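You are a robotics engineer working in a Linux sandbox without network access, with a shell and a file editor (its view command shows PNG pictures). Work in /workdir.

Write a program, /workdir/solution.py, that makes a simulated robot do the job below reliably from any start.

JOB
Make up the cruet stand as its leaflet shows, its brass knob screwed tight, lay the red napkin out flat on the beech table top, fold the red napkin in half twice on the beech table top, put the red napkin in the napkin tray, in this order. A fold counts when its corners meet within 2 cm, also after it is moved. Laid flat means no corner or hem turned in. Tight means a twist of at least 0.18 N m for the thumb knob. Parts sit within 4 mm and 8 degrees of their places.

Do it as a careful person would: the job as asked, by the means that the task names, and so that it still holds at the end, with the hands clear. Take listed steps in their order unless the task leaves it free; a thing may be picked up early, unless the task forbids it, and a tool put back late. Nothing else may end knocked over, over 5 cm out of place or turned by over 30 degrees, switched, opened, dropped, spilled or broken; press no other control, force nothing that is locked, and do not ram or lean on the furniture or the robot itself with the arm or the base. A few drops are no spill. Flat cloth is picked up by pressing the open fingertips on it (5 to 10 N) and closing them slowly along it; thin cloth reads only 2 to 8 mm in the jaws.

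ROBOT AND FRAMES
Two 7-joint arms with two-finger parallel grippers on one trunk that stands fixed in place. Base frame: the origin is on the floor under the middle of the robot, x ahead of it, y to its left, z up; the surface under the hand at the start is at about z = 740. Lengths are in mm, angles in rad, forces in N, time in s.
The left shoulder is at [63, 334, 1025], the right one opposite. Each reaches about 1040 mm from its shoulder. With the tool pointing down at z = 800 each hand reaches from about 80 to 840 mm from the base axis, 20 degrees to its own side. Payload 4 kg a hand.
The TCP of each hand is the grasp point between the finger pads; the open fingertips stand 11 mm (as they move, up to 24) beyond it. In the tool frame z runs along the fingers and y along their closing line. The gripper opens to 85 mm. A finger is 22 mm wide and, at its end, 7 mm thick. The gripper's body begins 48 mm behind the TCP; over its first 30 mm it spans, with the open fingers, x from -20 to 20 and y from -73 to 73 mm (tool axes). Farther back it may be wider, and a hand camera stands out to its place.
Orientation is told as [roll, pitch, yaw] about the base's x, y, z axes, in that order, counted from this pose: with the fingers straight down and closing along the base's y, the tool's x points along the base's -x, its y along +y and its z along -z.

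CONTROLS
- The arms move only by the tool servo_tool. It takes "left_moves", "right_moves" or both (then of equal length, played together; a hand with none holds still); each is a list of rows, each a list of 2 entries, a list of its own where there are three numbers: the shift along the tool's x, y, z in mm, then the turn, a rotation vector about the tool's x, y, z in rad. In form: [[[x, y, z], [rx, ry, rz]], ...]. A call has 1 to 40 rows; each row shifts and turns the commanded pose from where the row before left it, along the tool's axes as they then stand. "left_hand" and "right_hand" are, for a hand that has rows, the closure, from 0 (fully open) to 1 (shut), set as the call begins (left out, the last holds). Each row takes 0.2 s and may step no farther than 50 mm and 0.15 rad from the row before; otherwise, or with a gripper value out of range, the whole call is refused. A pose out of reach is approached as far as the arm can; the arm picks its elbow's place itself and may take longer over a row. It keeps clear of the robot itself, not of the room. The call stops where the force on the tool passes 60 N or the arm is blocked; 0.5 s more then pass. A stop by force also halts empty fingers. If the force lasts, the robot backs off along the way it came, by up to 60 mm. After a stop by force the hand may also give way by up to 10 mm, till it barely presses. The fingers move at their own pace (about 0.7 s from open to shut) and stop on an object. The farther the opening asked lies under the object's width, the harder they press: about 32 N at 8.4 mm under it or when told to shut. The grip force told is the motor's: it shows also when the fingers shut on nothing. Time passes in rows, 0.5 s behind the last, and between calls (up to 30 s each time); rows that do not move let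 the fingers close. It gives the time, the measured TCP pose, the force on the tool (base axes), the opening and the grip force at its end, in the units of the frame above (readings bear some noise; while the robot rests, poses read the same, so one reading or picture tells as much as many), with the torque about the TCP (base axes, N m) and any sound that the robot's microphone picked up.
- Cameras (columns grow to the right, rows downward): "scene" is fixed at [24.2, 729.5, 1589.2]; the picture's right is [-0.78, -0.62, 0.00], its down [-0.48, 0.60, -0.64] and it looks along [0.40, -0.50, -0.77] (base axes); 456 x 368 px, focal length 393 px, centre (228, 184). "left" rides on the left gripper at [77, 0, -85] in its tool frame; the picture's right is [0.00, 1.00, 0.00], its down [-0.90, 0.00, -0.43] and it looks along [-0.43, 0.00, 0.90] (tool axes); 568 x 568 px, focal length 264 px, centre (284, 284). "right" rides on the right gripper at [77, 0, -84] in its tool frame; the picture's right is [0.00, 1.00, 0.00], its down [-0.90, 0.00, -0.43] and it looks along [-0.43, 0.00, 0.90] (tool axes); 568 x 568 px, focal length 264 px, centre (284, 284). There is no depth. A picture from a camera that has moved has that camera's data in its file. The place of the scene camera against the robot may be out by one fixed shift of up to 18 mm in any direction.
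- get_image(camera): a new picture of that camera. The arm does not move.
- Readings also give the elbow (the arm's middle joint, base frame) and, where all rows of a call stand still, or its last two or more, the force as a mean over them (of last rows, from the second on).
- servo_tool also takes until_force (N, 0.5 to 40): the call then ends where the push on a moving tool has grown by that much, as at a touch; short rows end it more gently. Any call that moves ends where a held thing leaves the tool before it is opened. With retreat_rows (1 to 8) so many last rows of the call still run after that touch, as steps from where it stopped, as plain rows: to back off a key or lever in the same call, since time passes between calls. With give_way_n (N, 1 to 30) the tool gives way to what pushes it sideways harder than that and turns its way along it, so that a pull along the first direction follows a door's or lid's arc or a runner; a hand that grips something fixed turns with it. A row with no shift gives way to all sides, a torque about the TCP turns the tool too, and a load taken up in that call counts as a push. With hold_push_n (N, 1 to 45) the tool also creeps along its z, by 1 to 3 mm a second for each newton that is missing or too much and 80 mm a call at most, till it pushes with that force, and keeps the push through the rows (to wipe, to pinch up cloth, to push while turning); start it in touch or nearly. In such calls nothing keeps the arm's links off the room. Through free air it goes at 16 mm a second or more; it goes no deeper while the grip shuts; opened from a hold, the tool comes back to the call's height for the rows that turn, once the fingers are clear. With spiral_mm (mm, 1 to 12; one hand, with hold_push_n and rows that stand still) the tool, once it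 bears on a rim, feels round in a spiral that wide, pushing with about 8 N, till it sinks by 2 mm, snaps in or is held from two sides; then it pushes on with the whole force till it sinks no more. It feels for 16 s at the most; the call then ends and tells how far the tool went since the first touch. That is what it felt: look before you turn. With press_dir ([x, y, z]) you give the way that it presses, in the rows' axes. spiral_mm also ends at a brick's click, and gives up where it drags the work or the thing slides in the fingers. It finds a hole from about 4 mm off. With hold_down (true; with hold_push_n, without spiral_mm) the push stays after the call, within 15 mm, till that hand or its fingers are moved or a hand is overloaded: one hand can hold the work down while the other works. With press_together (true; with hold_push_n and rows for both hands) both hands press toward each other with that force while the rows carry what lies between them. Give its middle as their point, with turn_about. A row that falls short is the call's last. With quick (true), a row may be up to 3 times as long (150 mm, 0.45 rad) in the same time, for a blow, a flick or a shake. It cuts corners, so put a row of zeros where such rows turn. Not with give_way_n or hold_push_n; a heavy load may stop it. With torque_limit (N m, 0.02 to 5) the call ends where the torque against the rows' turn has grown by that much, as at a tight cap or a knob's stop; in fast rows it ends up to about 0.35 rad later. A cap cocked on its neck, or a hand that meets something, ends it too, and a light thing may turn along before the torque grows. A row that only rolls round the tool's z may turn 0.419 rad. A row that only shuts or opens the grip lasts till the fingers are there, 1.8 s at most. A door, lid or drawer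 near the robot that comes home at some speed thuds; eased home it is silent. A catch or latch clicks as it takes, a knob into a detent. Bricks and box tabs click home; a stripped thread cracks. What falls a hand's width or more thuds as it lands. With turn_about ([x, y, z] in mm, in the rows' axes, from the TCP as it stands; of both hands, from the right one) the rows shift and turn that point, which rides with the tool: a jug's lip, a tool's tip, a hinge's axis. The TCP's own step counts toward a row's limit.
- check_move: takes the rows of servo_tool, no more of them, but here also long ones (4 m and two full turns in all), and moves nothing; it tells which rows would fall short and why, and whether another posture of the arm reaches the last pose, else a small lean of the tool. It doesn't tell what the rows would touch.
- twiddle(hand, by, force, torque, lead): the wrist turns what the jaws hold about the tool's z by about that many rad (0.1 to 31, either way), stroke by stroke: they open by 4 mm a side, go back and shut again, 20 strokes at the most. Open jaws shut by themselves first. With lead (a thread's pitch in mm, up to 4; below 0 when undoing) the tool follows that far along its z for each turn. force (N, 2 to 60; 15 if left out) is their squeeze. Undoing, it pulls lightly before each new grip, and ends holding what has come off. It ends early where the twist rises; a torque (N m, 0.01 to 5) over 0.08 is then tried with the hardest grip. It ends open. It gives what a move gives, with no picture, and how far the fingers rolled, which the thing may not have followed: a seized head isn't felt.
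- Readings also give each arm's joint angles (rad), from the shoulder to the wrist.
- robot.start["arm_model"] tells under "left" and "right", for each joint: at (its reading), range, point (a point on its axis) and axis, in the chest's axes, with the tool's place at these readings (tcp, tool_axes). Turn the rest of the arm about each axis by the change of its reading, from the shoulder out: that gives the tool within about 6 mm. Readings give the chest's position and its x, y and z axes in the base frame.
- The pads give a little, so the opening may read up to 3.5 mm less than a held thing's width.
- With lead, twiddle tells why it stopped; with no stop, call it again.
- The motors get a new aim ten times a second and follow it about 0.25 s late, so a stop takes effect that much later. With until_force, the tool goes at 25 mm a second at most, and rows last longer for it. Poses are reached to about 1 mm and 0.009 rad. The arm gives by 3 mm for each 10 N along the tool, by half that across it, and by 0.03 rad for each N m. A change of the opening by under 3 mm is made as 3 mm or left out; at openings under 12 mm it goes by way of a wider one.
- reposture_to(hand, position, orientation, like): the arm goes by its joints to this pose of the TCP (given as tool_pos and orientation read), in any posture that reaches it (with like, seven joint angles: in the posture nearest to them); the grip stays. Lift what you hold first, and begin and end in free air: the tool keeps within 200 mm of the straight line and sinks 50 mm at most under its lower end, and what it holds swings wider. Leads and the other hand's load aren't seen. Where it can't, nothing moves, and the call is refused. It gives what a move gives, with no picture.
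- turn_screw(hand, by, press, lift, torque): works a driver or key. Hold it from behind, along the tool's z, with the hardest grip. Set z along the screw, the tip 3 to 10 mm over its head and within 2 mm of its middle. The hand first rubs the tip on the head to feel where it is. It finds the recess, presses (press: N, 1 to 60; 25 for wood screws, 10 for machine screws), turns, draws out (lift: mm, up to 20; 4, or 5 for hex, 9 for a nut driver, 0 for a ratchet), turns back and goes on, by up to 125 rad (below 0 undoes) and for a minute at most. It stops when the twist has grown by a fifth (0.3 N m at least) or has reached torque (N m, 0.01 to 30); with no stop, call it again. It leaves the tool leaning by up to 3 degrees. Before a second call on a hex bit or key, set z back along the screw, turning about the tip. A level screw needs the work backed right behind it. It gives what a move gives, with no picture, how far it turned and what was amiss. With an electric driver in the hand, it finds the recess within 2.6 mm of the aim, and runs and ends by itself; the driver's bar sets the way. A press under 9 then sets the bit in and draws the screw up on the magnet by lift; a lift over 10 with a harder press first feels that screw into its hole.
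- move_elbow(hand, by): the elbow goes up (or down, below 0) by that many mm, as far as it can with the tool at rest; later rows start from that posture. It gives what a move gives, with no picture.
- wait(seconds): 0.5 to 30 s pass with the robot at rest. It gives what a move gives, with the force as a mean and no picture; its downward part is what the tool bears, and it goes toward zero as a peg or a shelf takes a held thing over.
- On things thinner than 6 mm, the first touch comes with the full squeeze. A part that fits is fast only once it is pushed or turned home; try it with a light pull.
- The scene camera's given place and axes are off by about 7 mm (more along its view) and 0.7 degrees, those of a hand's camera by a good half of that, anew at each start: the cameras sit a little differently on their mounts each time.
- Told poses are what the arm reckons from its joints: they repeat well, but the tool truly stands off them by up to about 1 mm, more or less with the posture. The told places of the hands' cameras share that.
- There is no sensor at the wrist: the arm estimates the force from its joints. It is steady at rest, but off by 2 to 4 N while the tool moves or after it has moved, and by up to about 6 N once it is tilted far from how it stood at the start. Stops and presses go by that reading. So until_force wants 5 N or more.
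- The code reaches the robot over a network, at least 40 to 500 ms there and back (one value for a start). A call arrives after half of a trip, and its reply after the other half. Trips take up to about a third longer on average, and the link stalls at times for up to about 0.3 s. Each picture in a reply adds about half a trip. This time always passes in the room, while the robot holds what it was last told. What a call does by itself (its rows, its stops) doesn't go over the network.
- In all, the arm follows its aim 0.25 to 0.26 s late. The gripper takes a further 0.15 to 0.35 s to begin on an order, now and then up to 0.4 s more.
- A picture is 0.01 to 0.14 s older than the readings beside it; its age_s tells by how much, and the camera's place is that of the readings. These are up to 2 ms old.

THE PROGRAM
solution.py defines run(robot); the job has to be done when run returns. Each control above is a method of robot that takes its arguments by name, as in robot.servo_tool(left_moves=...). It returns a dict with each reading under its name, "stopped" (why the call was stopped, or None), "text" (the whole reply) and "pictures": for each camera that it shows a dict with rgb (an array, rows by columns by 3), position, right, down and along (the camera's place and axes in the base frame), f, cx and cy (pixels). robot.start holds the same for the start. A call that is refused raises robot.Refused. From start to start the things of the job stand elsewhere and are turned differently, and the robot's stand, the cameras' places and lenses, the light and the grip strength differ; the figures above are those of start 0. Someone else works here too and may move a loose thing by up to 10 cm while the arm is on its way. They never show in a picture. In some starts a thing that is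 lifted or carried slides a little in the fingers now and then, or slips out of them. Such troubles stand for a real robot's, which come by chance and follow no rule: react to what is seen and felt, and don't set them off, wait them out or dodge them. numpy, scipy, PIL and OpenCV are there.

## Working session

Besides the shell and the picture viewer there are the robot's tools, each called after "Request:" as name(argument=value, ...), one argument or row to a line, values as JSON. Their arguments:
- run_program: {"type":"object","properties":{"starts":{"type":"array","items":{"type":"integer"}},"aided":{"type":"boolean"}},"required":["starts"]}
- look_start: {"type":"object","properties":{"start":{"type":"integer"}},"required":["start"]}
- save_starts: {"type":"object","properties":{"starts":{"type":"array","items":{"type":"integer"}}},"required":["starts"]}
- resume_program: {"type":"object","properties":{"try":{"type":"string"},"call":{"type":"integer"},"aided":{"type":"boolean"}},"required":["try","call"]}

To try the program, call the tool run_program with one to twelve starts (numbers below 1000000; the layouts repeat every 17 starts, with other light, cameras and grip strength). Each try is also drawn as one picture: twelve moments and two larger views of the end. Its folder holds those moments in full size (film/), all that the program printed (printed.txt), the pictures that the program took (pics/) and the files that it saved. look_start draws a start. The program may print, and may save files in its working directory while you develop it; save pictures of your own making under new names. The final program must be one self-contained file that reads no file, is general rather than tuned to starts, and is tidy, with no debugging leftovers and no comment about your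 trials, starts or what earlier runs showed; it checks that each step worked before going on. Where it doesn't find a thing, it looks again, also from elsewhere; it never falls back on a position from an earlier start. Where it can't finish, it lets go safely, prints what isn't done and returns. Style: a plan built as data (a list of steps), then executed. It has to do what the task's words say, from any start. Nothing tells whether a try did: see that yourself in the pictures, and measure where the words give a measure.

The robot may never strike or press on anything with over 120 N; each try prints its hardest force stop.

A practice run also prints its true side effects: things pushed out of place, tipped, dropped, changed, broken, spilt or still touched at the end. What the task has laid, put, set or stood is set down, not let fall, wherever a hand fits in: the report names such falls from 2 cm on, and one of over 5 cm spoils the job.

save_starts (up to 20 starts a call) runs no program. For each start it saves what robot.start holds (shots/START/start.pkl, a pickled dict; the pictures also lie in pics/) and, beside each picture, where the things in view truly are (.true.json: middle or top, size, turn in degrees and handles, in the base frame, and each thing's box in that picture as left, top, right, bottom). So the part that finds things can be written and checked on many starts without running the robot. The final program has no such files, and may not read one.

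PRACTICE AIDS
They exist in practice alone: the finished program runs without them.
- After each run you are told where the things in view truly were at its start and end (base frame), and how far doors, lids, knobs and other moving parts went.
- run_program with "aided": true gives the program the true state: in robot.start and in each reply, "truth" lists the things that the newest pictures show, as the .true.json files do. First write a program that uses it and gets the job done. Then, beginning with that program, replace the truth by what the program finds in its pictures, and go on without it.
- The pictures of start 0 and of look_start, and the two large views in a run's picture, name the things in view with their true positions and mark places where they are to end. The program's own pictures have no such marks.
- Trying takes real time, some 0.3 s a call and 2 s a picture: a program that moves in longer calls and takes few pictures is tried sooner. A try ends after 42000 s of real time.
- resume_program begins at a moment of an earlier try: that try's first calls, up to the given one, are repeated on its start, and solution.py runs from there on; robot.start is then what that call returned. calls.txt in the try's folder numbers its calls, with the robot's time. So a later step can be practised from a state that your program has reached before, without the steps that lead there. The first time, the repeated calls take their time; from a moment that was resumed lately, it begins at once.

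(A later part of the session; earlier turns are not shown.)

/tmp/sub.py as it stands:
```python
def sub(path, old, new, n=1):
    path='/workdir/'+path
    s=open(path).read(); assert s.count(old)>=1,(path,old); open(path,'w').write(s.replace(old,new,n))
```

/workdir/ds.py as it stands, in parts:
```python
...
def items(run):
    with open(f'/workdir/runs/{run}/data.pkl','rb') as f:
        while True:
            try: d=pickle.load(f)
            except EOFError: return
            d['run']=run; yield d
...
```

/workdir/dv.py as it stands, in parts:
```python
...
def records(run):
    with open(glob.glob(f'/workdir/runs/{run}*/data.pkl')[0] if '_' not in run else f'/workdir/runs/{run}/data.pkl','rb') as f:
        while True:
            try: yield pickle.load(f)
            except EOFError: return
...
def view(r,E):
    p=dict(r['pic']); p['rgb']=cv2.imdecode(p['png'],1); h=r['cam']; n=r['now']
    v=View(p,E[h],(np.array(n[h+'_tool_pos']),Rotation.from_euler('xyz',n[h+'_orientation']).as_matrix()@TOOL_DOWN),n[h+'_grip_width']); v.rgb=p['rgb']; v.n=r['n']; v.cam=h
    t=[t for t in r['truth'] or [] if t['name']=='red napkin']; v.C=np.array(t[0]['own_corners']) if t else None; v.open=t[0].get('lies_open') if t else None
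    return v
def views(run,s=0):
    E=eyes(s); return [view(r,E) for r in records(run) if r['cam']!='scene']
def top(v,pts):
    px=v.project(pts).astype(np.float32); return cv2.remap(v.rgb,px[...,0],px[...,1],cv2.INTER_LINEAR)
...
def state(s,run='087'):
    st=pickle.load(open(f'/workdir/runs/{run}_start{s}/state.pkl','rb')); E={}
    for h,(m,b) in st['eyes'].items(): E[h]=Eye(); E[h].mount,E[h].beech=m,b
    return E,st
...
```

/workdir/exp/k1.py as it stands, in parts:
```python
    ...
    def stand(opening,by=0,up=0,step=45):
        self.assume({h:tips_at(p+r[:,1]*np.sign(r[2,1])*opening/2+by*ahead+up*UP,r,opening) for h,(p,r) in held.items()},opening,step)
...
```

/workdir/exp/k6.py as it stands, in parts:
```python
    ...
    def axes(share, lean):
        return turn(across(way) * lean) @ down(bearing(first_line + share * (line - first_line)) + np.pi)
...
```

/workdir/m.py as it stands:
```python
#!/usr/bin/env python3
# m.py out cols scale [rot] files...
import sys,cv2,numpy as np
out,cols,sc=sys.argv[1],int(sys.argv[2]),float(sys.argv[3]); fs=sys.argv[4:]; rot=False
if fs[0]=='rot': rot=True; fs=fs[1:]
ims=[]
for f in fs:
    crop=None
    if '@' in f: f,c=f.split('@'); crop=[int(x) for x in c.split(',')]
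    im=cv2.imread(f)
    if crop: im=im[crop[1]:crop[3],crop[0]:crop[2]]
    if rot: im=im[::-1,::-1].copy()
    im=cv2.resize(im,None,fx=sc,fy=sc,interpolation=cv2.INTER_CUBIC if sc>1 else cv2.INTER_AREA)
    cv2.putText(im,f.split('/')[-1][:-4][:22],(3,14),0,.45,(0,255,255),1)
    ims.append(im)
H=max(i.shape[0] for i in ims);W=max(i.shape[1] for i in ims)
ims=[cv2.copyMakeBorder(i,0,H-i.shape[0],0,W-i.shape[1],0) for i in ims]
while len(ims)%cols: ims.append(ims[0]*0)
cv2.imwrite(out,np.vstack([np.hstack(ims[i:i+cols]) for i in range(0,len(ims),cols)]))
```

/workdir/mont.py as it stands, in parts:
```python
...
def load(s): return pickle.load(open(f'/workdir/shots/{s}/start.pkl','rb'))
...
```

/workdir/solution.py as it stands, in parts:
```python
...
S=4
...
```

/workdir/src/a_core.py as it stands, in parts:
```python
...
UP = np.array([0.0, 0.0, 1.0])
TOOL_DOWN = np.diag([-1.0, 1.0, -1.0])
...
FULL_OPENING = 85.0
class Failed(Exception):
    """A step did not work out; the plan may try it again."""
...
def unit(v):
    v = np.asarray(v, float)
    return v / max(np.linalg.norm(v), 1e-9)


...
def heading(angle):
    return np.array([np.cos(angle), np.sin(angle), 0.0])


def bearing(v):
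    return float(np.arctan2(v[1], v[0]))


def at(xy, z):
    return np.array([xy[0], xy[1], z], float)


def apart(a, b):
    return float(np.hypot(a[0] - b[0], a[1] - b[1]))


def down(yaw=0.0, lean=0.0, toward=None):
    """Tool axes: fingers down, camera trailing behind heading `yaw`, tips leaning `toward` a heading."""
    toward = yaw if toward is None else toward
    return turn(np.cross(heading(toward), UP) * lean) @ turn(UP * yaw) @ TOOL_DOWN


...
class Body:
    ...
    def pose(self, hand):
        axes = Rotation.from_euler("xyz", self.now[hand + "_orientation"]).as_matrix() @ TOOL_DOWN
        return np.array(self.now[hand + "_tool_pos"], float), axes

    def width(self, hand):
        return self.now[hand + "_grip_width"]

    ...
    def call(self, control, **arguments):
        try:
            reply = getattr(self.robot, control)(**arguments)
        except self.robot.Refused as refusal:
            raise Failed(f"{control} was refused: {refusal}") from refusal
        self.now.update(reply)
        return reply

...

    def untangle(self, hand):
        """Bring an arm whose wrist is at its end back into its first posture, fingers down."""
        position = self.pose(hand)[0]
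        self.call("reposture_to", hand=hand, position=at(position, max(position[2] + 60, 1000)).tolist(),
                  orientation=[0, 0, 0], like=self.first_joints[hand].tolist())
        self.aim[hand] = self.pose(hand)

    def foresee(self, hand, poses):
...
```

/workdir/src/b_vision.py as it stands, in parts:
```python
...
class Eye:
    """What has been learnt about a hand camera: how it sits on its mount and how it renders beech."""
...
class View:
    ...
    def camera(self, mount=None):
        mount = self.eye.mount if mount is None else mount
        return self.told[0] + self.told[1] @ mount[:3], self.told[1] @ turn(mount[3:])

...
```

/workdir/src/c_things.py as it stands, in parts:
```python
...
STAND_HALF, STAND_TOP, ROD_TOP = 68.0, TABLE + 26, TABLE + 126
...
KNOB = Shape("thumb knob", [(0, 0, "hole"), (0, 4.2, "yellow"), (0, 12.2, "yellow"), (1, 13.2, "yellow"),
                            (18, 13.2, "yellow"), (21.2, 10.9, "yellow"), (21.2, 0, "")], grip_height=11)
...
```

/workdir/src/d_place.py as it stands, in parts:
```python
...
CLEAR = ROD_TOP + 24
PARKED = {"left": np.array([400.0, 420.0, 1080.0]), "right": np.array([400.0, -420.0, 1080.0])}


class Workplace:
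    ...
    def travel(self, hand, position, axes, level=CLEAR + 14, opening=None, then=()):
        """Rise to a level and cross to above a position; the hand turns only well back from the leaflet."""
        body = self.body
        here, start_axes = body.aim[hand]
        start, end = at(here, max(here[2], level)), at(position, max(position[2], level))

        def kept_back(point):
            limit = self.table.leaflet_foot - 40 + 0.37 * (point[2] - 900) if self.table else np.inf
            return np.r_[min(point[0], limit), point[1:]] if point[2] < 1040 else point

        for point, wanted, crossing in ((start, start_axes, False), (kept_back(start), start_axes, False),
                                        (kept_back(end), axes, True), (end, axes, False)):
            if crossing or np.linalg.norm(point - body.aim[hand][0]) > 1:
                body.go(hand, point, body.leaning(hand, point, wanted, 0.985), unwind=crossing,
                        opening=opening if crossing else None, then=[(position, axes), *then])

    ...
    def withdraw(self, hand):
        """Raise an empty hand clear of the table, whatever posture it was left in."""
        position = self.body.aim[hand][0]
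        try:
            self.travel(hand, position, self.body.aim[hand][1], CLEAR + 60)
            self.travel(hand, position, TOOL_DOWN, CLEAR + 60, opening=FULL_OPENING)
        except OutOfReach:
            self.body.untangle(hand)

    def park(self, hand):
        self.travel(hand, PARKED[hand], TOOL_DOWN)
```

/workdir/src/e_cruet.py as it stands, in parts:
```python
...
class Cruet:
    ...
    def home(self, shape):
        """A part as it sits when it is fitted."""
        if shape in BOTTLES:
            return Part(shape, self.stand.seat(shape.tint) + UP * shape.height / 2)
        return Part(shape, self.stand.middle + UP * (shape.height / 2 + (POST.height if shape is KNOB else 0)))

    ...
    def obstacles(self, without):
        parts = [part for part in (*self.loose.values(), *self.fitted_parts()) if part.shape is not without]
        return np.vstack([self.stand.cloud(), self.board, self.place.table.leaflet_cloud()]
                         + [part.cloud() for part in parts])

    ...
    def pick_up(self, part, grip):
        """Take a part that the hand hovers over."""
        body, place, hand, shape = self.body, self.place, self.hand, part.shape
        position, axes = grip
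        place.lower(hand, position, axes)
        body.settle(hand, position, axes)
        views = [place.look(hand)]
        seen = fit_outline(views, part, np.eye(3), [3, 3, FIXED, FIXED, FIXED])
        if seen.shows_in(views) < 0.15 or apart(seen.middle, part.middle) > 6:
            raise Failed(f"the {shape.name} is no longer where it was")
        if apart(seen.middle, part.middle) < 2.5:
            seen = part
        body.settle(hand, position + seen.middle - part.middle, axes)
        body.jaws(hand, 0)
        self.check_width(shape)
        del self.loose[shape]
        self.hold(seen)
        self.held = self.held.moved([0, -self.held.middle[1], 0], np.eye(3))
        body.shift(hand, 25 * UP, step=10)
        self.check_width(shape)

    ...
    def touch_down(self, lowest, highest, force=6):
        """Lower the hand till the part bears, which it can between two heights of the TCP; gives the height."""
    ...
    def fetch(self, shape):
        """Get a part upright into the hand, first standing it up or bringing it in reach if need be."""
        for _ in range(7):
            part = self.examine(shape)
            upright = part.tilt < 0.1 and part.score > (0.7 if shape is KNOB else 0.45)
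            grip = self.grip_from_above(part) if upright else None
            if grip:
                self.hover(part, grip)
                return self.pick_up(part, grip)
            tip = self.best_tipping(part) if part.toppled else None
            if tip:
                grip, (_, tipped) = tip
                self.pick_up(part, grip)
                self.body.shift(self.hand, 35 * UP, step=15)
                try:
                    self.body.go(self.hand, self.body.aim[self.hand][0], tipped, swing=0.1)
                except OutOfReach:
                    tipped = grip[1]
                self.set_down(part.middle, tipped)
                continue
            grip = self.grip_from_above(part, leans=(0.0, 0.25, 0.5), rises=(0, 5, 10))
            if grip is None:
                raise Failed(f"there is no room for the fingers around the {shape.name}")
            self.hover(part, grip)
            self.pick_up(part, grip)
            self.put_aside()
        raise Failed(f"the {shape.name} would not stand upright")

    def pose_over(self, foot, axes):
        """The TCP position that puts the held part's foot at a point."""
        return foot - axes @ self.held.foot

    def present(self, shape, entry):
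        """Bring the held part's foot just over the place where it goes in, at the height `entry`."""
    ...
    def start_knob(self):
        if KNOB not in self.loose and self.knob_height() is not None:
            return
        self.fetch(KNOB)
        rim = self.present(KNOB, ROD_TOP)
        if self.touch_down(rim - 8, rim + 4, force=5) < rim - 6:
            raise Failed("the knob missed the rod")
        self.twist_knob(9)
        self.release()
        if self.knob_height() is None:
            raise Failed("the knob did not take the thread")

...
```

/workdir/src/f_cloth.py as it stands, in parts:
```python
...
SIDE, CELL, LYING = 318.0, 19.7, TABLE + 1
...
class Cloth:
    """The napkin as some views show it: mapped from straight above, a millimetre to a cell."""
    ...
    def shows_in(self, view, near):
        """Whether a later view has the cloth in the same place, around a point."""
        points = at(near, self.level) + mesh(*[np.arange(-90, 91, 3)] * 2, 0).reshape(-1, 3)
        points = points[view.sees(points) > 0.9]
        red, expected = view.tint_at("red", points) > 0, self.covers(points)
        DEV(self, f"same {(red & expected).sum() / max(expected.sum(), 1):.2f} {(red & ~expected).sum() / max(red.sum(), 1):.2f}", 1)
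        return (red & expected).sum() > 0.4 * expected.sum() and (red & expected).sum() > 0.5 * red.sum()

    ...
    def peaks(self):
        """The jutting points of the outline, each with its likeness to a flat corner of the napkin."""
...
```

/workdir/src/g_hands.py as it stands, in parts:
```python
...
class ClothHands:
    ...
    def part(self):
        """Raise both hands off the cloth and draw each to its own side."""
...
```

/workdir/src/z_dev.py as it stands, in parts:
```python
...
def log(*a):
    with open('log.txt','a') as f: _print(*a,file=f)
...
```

View /workdir/v/a.png

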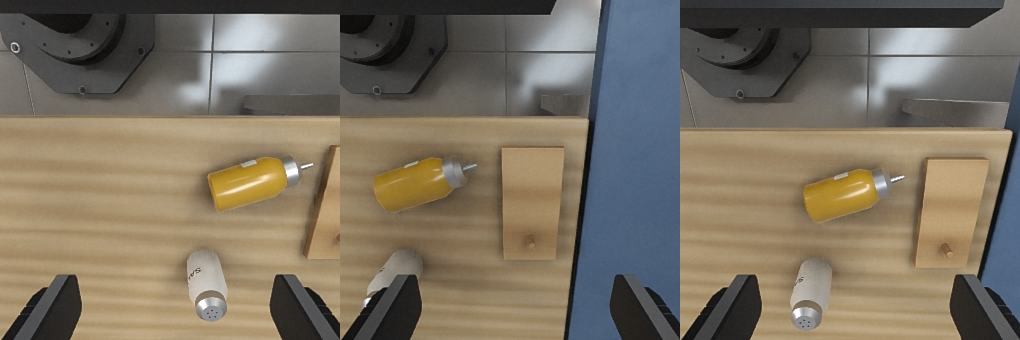

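```bash
cd /workdir; cat /tmp/sub.py; python3 - <<'E'
exec(open('/tmp/sub.py').read())
sub('src/a_core.py','''    def untangle(self, hand):
        """Bring an arm whose wrist is at its end back into its first posture, fingers down."""
        position = self.pose(hand)[0]
        self.call("reposture_to", hand=hand, position=at(position, max(position[2] + 60, 1000)).tolist(),
                  orientation=[0, 0, 0], like=self.first_joints[hand].tolist())
        self.aim[hand] = self.pose(hand)
''','''    def untangle(self, hand, position, axes):
        """Bring an arm with a joint at its end into a pose by its joints, in a posture like its first."""
        self.call("reposture_to", hand=hand, position=position.tolist(), like=[*self.first_joints[hand][:6].tolist(), 0],
                  orientation=Rotation.from_matrix(axes @ TOOL_DOWN).as_euler("xyz").tolist())
        self.aim[hand] = self.pose(hand)
''')
sub('src/d_place.py','''        """Rise to a level and cross to above a position; the hand turns only well back from the leaflet."""
        body = self.body
''','''        """Cross to above a position; an empty hand that gets stuck on the way is untangled at its home."""
        try:
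            self.cross(hand, position, axes, level, opening, then)
        except OutOfReach:
            if opening is None:
                raise
            here, stuck = self.body.aim[hand]
            self.body.untangle(hand, at((here + PARKED[hand]) / 2, 1100), down(bearing(axes[:, 1]) - np.pi / 2))
            self.cross(hand, position, axes, level, opening, then)

    def cross(self, hand, position, axes, level, opening, then):
        """Rise to a level and cross to above a position; the hand turns only well back from the leaflet."""
        body = self.body
'''.replace("here, stuck = self.body.aim[hand]","here = self.body.aim[hand][0]"))
sub('src/d_place.py','''        position = self.body.aim[hand][0]
        try:
            self.travel(hand, position, self.body.aim[hand][1], CLEAR + 60)
            self.travel(hand, position, TOOL_DOWN, CLEAR + 60, opening=FULL_OPENING)
        except OutOfReach:
            self.body.untangle(hand)

    def park(self, hand):
        self.travel(hand, PARKED[hand], TOOL_DOWN)
''','''        position, axes = self.body.aim[hand]
        self.travel(hand, position, axes, CLEAR + 60, opening=self.body.width(hand))
        self.travel(hand, position, EASY[hand], CLEAR + 60, opening=FULL_OPENING)

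    def park(self, hand):
        self.travel(hand, PARKED[hand], EASY[hand], opening=FULL_OPENING)
''')
sub('src/d_place.py','''"right": np.array([400.0, -420.0, 1080.0])}
''','''"right": np.array([400.0, -420.0, 1080.0])}
EASY = {"left": down(0.6), "right": down(-0.6)}
''')
sub('src/e_cruet.py','''        if seen.shows_in(views) < 0.15 or apart(seen.middle, part.middle) > 6:
            raise Failed(f"the {shape.name} is no longer where it was")
        if apart(seen.middle, part.middle) < 2.5:
            seen = part
''','''        sight = np.linspace(views[0].camera()[0], part.middle + 10 * UP, 30)
        hidden = np.linalg.norm(self.obstacles(shape)[:, None] - sight[:-5], axis=2).min() < 8
        if hidden or apart(seen.middle, part.middle) < 2.5:
            seen = part
        if not hidden and (seen.shows_in(views) < 0.15 or apart(seen.middle, part.middle) > 6):
            raise Failed(f"the {shape.name} is no longer where it was")
''')
sub('src/e_cruet.py','leans=(0.0, 0.25, 0.5), rises','leans=(0.0, 0.25, -0.2, 0.5, -0.4), rises')
sub('src/e_cruet.py','''        rim = self.present(KNOB, ROD_TOP)
        if self.touch_down(rim - 8, rim + 4, force=5) < rim - 6:
''','''        rim = self.pose_over(at(self.stand.middle, ROD_TOP), TOOL_DOWN)[2]
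        self.present(KNOB, ROD_TOP)
        if self.touch_down(rim - 8, rim + 4, force=5) < rim - 6:
''')
E
python3 m.py v/a.png 10 0.45 $(for s in 0 5 6 7 8 13; do ls runs/108_start$s/s*_look.png | head -10; n=$(ls runs/108_start$s/s*_look.png | head -10 | wc -l); for i in $(seq $((n+1)) 10); do echo runs/108_start2/film/$(ls runs/108_start2/film | head -1)@0,0,4,4; done; done)
```

```text
def sub(path, old, new, n=1):
    path='/workdir/'+path
    s=open(path).read(); assert s.count(old)>=1,(path,old); open(path,'w').write(s.replace(old,new,n))
```

View /workdir/v/a.png

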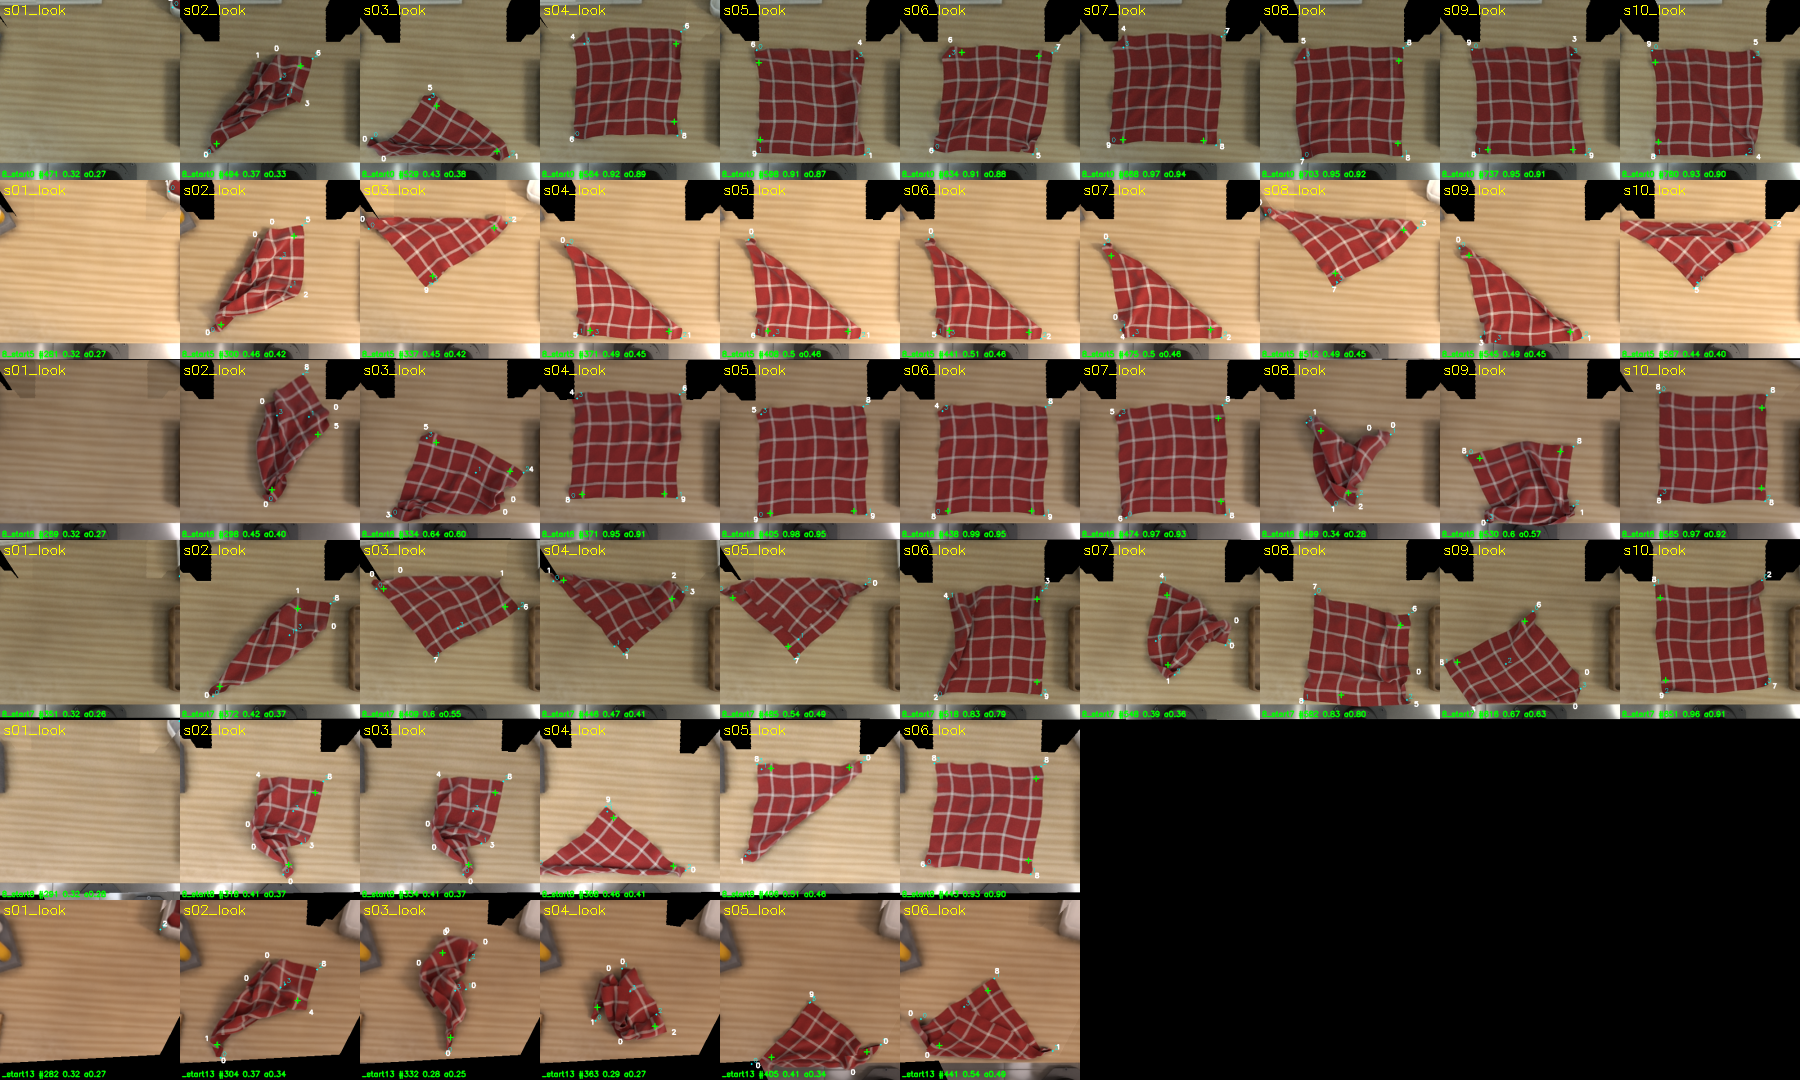

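```bash
cd /workdir; cat > /tmp/a.py <<'E'
exec(open('/workdir/dv.py').read())
def st(run):
    s=pickle.load(open(f'/workdir/runs/{run}/state.pkl','rb')); E={}
    for h,(m,b) in s['eyes'].items(): E[h]=Eye(); E[h].mount,E[h].beech=m,b
    return E,s
tiles=[]; OUT=[]
for s in (0,1,3,6,7,8,14):
    run=f'108_start{s}'; E,S=st(run); ns=[int(m) for m in re.findall(r'>> look call (\d+)',open(f'/workdir/runs/{run}/log.txt').read())]
    for r in records(run):
        if r['n'] in ns and r['cam']=='right':
            v=view(r,E)
            if v.open is None or v.open<0.88: continue
            cl=Cloth([v],S['spot'],480); pk=cl.peaks(); OUT.append((s,r['n']))
            lk=[max([p.likeness for p in pk if apart(p.point,c)<45],default=-1) for c in v.C]
            print(s,r['n'],v.open,round(cl.area/SIDE**2,3),'z',(v.C[:,2]-740).astype(int),'lk',np.round(lk,1),'sides',[int(apart(v.C[i],v.C[i-1])) for i in range(4)])
            for i,c in enumerate(v.C):
                if lk[i]<0.6 or c[2]>748:
                    way=unit(at(c-v.C.mean(0),0)); a=heading(bearing(way)+np.pi/4); b_=heading(bearing(way)-np.pi/4); g=np.arange(-80,30,0.75)
                    im=top(v,at(c,741)+g[:,None,None]*a+g[:,None]*b_).copy(); cv2.circle(im,(107,107),2,(0,255,255),-1)
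                    cv2.putText(im,f'{s}#{r["n"]} c{i} z{c[2]-740:.0f} {lk[i]:.1f}',(2,143),0,.38,(0,255,0),1); tiles.append(im[...,::-1])
tiles+=[tiles[0]*0]*(-len(tiles)%10)
cv2.imwrite('/workdir/v/a.png',np.vstack([np.hstack(tiles[i:i+10]) for i in range(0,len(tiles),10)]))
E
python3 /tmp/a.py
```

```text
0 564 0.92 0.673 z [9 8 1 4] lk [-1.  -1.   0.7  0.4] sides [271, 300, 300, 282]
0 598 0.91 0.871 z [8 1 1 1] lk [0.6 0.9 0.1 0.4] sides [290, 297, 313, 279]
0 634 0.91 0.884 z [4 1 1 1] lk [0.6 0.5 0.7 0.6] sides [274, 287, 297, 297]
0 668 0.97 0.936 z [2 6 1 2] lk [0.9 0.8 0.7 0.4] sides [280, 306, 313, 285]
0 703 0.95 0.921 z [10  2  1  1] lk [0.7 0.8 0.8 0.5] sides [290, 287, 313, 287]
0 737 0.95 0.911 z [8 3 1 1] lk [0.9 0.8 0.9 0.3] sides [287, 301, 318, 290]
0 780 0.93 0.899 z [8 5 1 1] lk [0.9 0.8 0.4 0.5] sides [294, 303, 262, 280]
1 473 0.97 0.935 z [5 1 1 2] lk [0.8 0.8 0.8 0.8] sides [309, 314, 306, 314]
3 362 0.97 0.642 z [1 5 3 1] lk [ 0.5 -1.  -1.   0.9] sides [312, 315, 308, 311]
3 398 1.0 0.525 z [1 4 1 1] lk [ 0.6 -1.  -1.   0.9] sides [311, 320, 315, 318]
6 371 0.95 0.909 z [1 2 1 1] lk [0.8 0.9 0.6 0.4] sides [291, 311, 300, 297]
6 405 0.98 0.949 z [1 3 1 1] lk [0.9 0.9 0.8 0.5] sides [301, 316, 313, 295]
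6 438 0.99 0.946 z [1 3 1 1] lk [0.8 0.9 0.8 0.4] sides [300, 316, 313, 297]
6 474 0.97 0.926 z [1 3 1 1] lk [0.6 0.8 0.8 0.5] sides [296, 287, 315, 297]
6 565 0.97 0.644 z [ 3  1  1 15] lk [ 0.8  0.8 -1.  -1. ] sides [297, 309, 306, 301]
7 651 0.96 0.91 z [ 7  1  3 18] lk [0.2 0.8 0.9 0.7] sides [301, 310, 315, 297]
7 686 0.97 0.945 z [ 6  1  4 16] lk [0.8 0.9 0.9 0.7] sides [310, 313, 316, 301]
8 443 0.93 0.903 z [1 1 1 1] lk [0.6 0.8 0.8 0.8] sides [296, 303, 312, 307]
14 405 0.89 0.856 z [5 1 1 1] lk [0.7 0.6 0.6 0.9] sides [315, 289, 253, 307]
14 438 0.97 0.938 z [ 1 18  1  1] lk [0.8 0.8 0.8 0.7] sides [319, 310, 305, 290]
```

View /workdir/v/a.png

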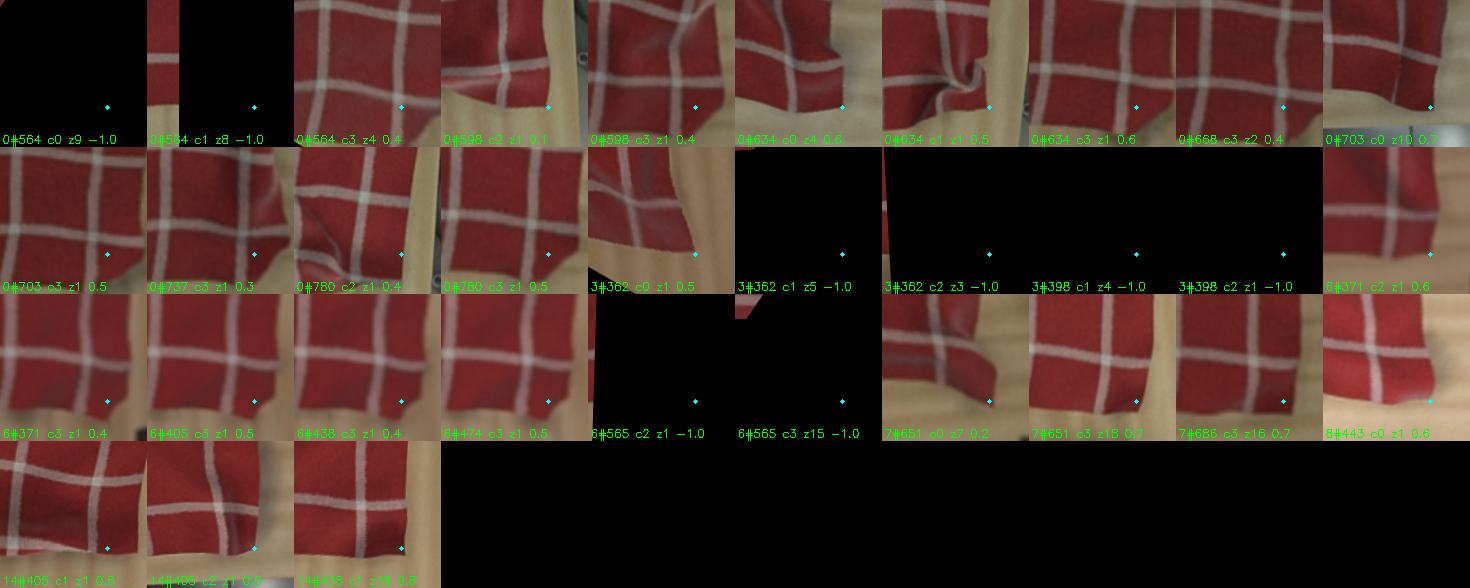

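```bash
cd /workdir
f(){ echo "== $1"; sed -n "$2p" runs/108_start$1/log.txt | grep -v " pic " | sed 's/ q\[[^]]*\]//g; s/servo //; s/\.[0-9]\([],]\)/\1/g; s/, /,/g; s/ F\[[^]]*\]//g; s/\[[0-9]*s\]//; s/ \[-\?[0-9.]*,-\?[0-9.]*,-\?[0-9]\.\?[0-9]*\]//g' | cut -c1-${3:-125}; }; f 0 860,863; f 1 517,521; f 6 522,528; f 7 570,574; f 13 331,335; f 13 364,367; f 14 334,339; for a in "6 302" "14 307" "8 327" "8 341" "8 484" "13 483"; do set -- $a; sed -n "$2p" runs/108_start$1/log.txt | sed 's/, /,/g; s/left hand out of reach,approached as far as the arm can//; s/right hand out of reach,approached as far as the arm can//' | cut -c1-230; done
```

```text
== 0
#793 1796.7 L1 w2.3 g31.8 R1 w2.0 g31.3   
#794 1798.4 L5 w2.3 g31.6 R5 w2.0 g31.6   
#795 1801.8 L13 w1.7 g31.4 R13 w2.0 g31.8   
#796 1803.0 L9 w0.0 g25.5 R9 w2.0 g31.9 stopped in row 2 (left hand): the held thing left the tool; the commanded p  
== 1
#482 1108.0 R1 w48.4 g0.0   
#483 1110.1 L7 w48.0 g0.4 R7 w48.4 g1.1   
#484 1112.2 L7 w0.0 g0.0 R7 w2.4 g7.3   
#485 1113.9 L1 w6.0 g0.0 R1 w4.8 g0.0   
#486 1115.2 L1 w0.0 g33.6 R1 w2.0 g41.8   
== 6
#477 1039.3 L2 w48.1 g0.1 R2 w48.1 g0.0   
>>   same 0.76 0.02
#479 1040.8 L3 w48.1 g0.0 R3 w48.1 g0.0   
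#480 1041.6 L1 w48.1 g0.0   
#481 1043.6 L7 w48.5 g1.0 R7 w48.1 g1.1   
#482 1045.7 L7 w2.1 g33.2 R7 w0.0 g27.5   
== 7
#527 1329.3 R1 w48.0 g0.0   
#528 1331.6 L7 w48.0 g1.3 R7 w48.4 g0.1   
#529 1334.0 L7 w0.0 g14.7 R7 w9.9 g27.1   
#530 1336.0 L1 w6.0 g0.1   
#531 1337.5 L1 w0.0 g21.5   
== 13
#312 835.5 L7 w48.3 g0.3 R7 w48.8 g1.0   
#313 837.7 L7 w3.2 g19.7 R7 w1.6 g16.0   
#314 840.1 L5 w3.2 g19.8 R5 w1.6 g19.8   
#315 842.9 L9 w2.9 g19.9 R9 w1.6 g19.8   
#316 845.0 L7 w2.9 g20.3 R7 w0.0 g16.4 stopped in row 5 (right hand): the held thing left the tool; the commanded   
== 13
#341 919.8 L1 w5.1 g0.3 R1 w5.1 g0.1   
#342 920.9 L1 w3.2 g19.6 R1 w0.0 g15.8   
#343 923.0 R1 w6.1 g0.1   
#344 924.3 R1 w0.0 g16.7   
== 14
#313 787.3 L1 w48.1 g0.1   
#314 788.1 R1 w48.3 g0.0   
#315 790.1 L7 w48.3 g0.3 R7 w48.3 g0.6   
#316 792.1 L7 w0.5 g2.1 R7 w2.3 g3.9   
#317 794.0 L1 w6.0 g0.2 R1 w4.4 g0.2   
#318 795.9 L1 w0.0 g18.1 R1 w1.6 g30.0   
#285 700.0 servo R11 [726.4,-154.3,837.6] [-0.03,-0.04,0.61] q[0.7,1.6,1.7,3.1] F[0,-1,-1] w2.9 g34.8  [18s] {'': 'row 10 (row 10: joint 7 at its end (1 is at the shoulder); short by 11.0 mm and 0.14 rad)'}
#290 754.4 servo R10 [718.2,-192.0,838.3] [-0.01,-0.02,0.6] q[0.8,1.6,1.7,3.1] F[0,0,0] w2.1 g29.3  [14s] {'': 'row 10 (row 10: joint 7 at its end (1 is at the shoulder); short by 10.0 mm and 0.122 rad)'}
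#310 855.1 servo R6 [464.9,212.6,783.0] [0.0,-0.0,0.55] q[0.8,-1.6,1.7,-3.1] F[0,0,0] w2.0 g41.8  [6s] {'': 'row 4 (row 4: joint 7 at its end (1 is at the shoulder); short by 5.0 mm and 0.0 rad)'}
#321 885.7 servo L2 [444.9,27.4,842.7] [-0.0,-0.0,-1.92] q[1.6,1.0,1.2,-2.7] F[0,0,-1] w48.1 g0.0 R2 [660.6,-50.7,836.0] [0.0,-0.0,-1.92] q[0.9,-0.7,1.4,1.1] F[0,1,1] w48.1 g0.0  [3s] {'': 'row 2 (row 2: the arm would meet the oth
#446 1145.1 servo L2 [457.1,-30.6,843.4] [-0.0,-0.0,-1.66] q[1.4,0.8,1.2,-2.8] F[0,0,-1] w47.5 g0.1 R2 [700.0,-53.4,832.8] [-0.0,-0.0,-1.66] q[0.6,-0.2,1.4,1.1] F[0,0,0] w48.1 g0.1  [2s] {'': 'row 2 (row 2: the arm would meet the 
#446 1130.9 servo L3 [398.5,360.9,770.1] [-0.01,-0.0,-2.29] q[2.2,0.4,0.4,-1.1] F[-1,-1,1] w48.3 g0.1 R3 [558.6,217.7,780.9] [0.01,0.03,-2.3] q[0.1,-0.3,1.6,0.0] F[0,0,0] w48.3 g0.0  [4s] {'': 'row 3 (row 3: joint 4 at its end (1 
```

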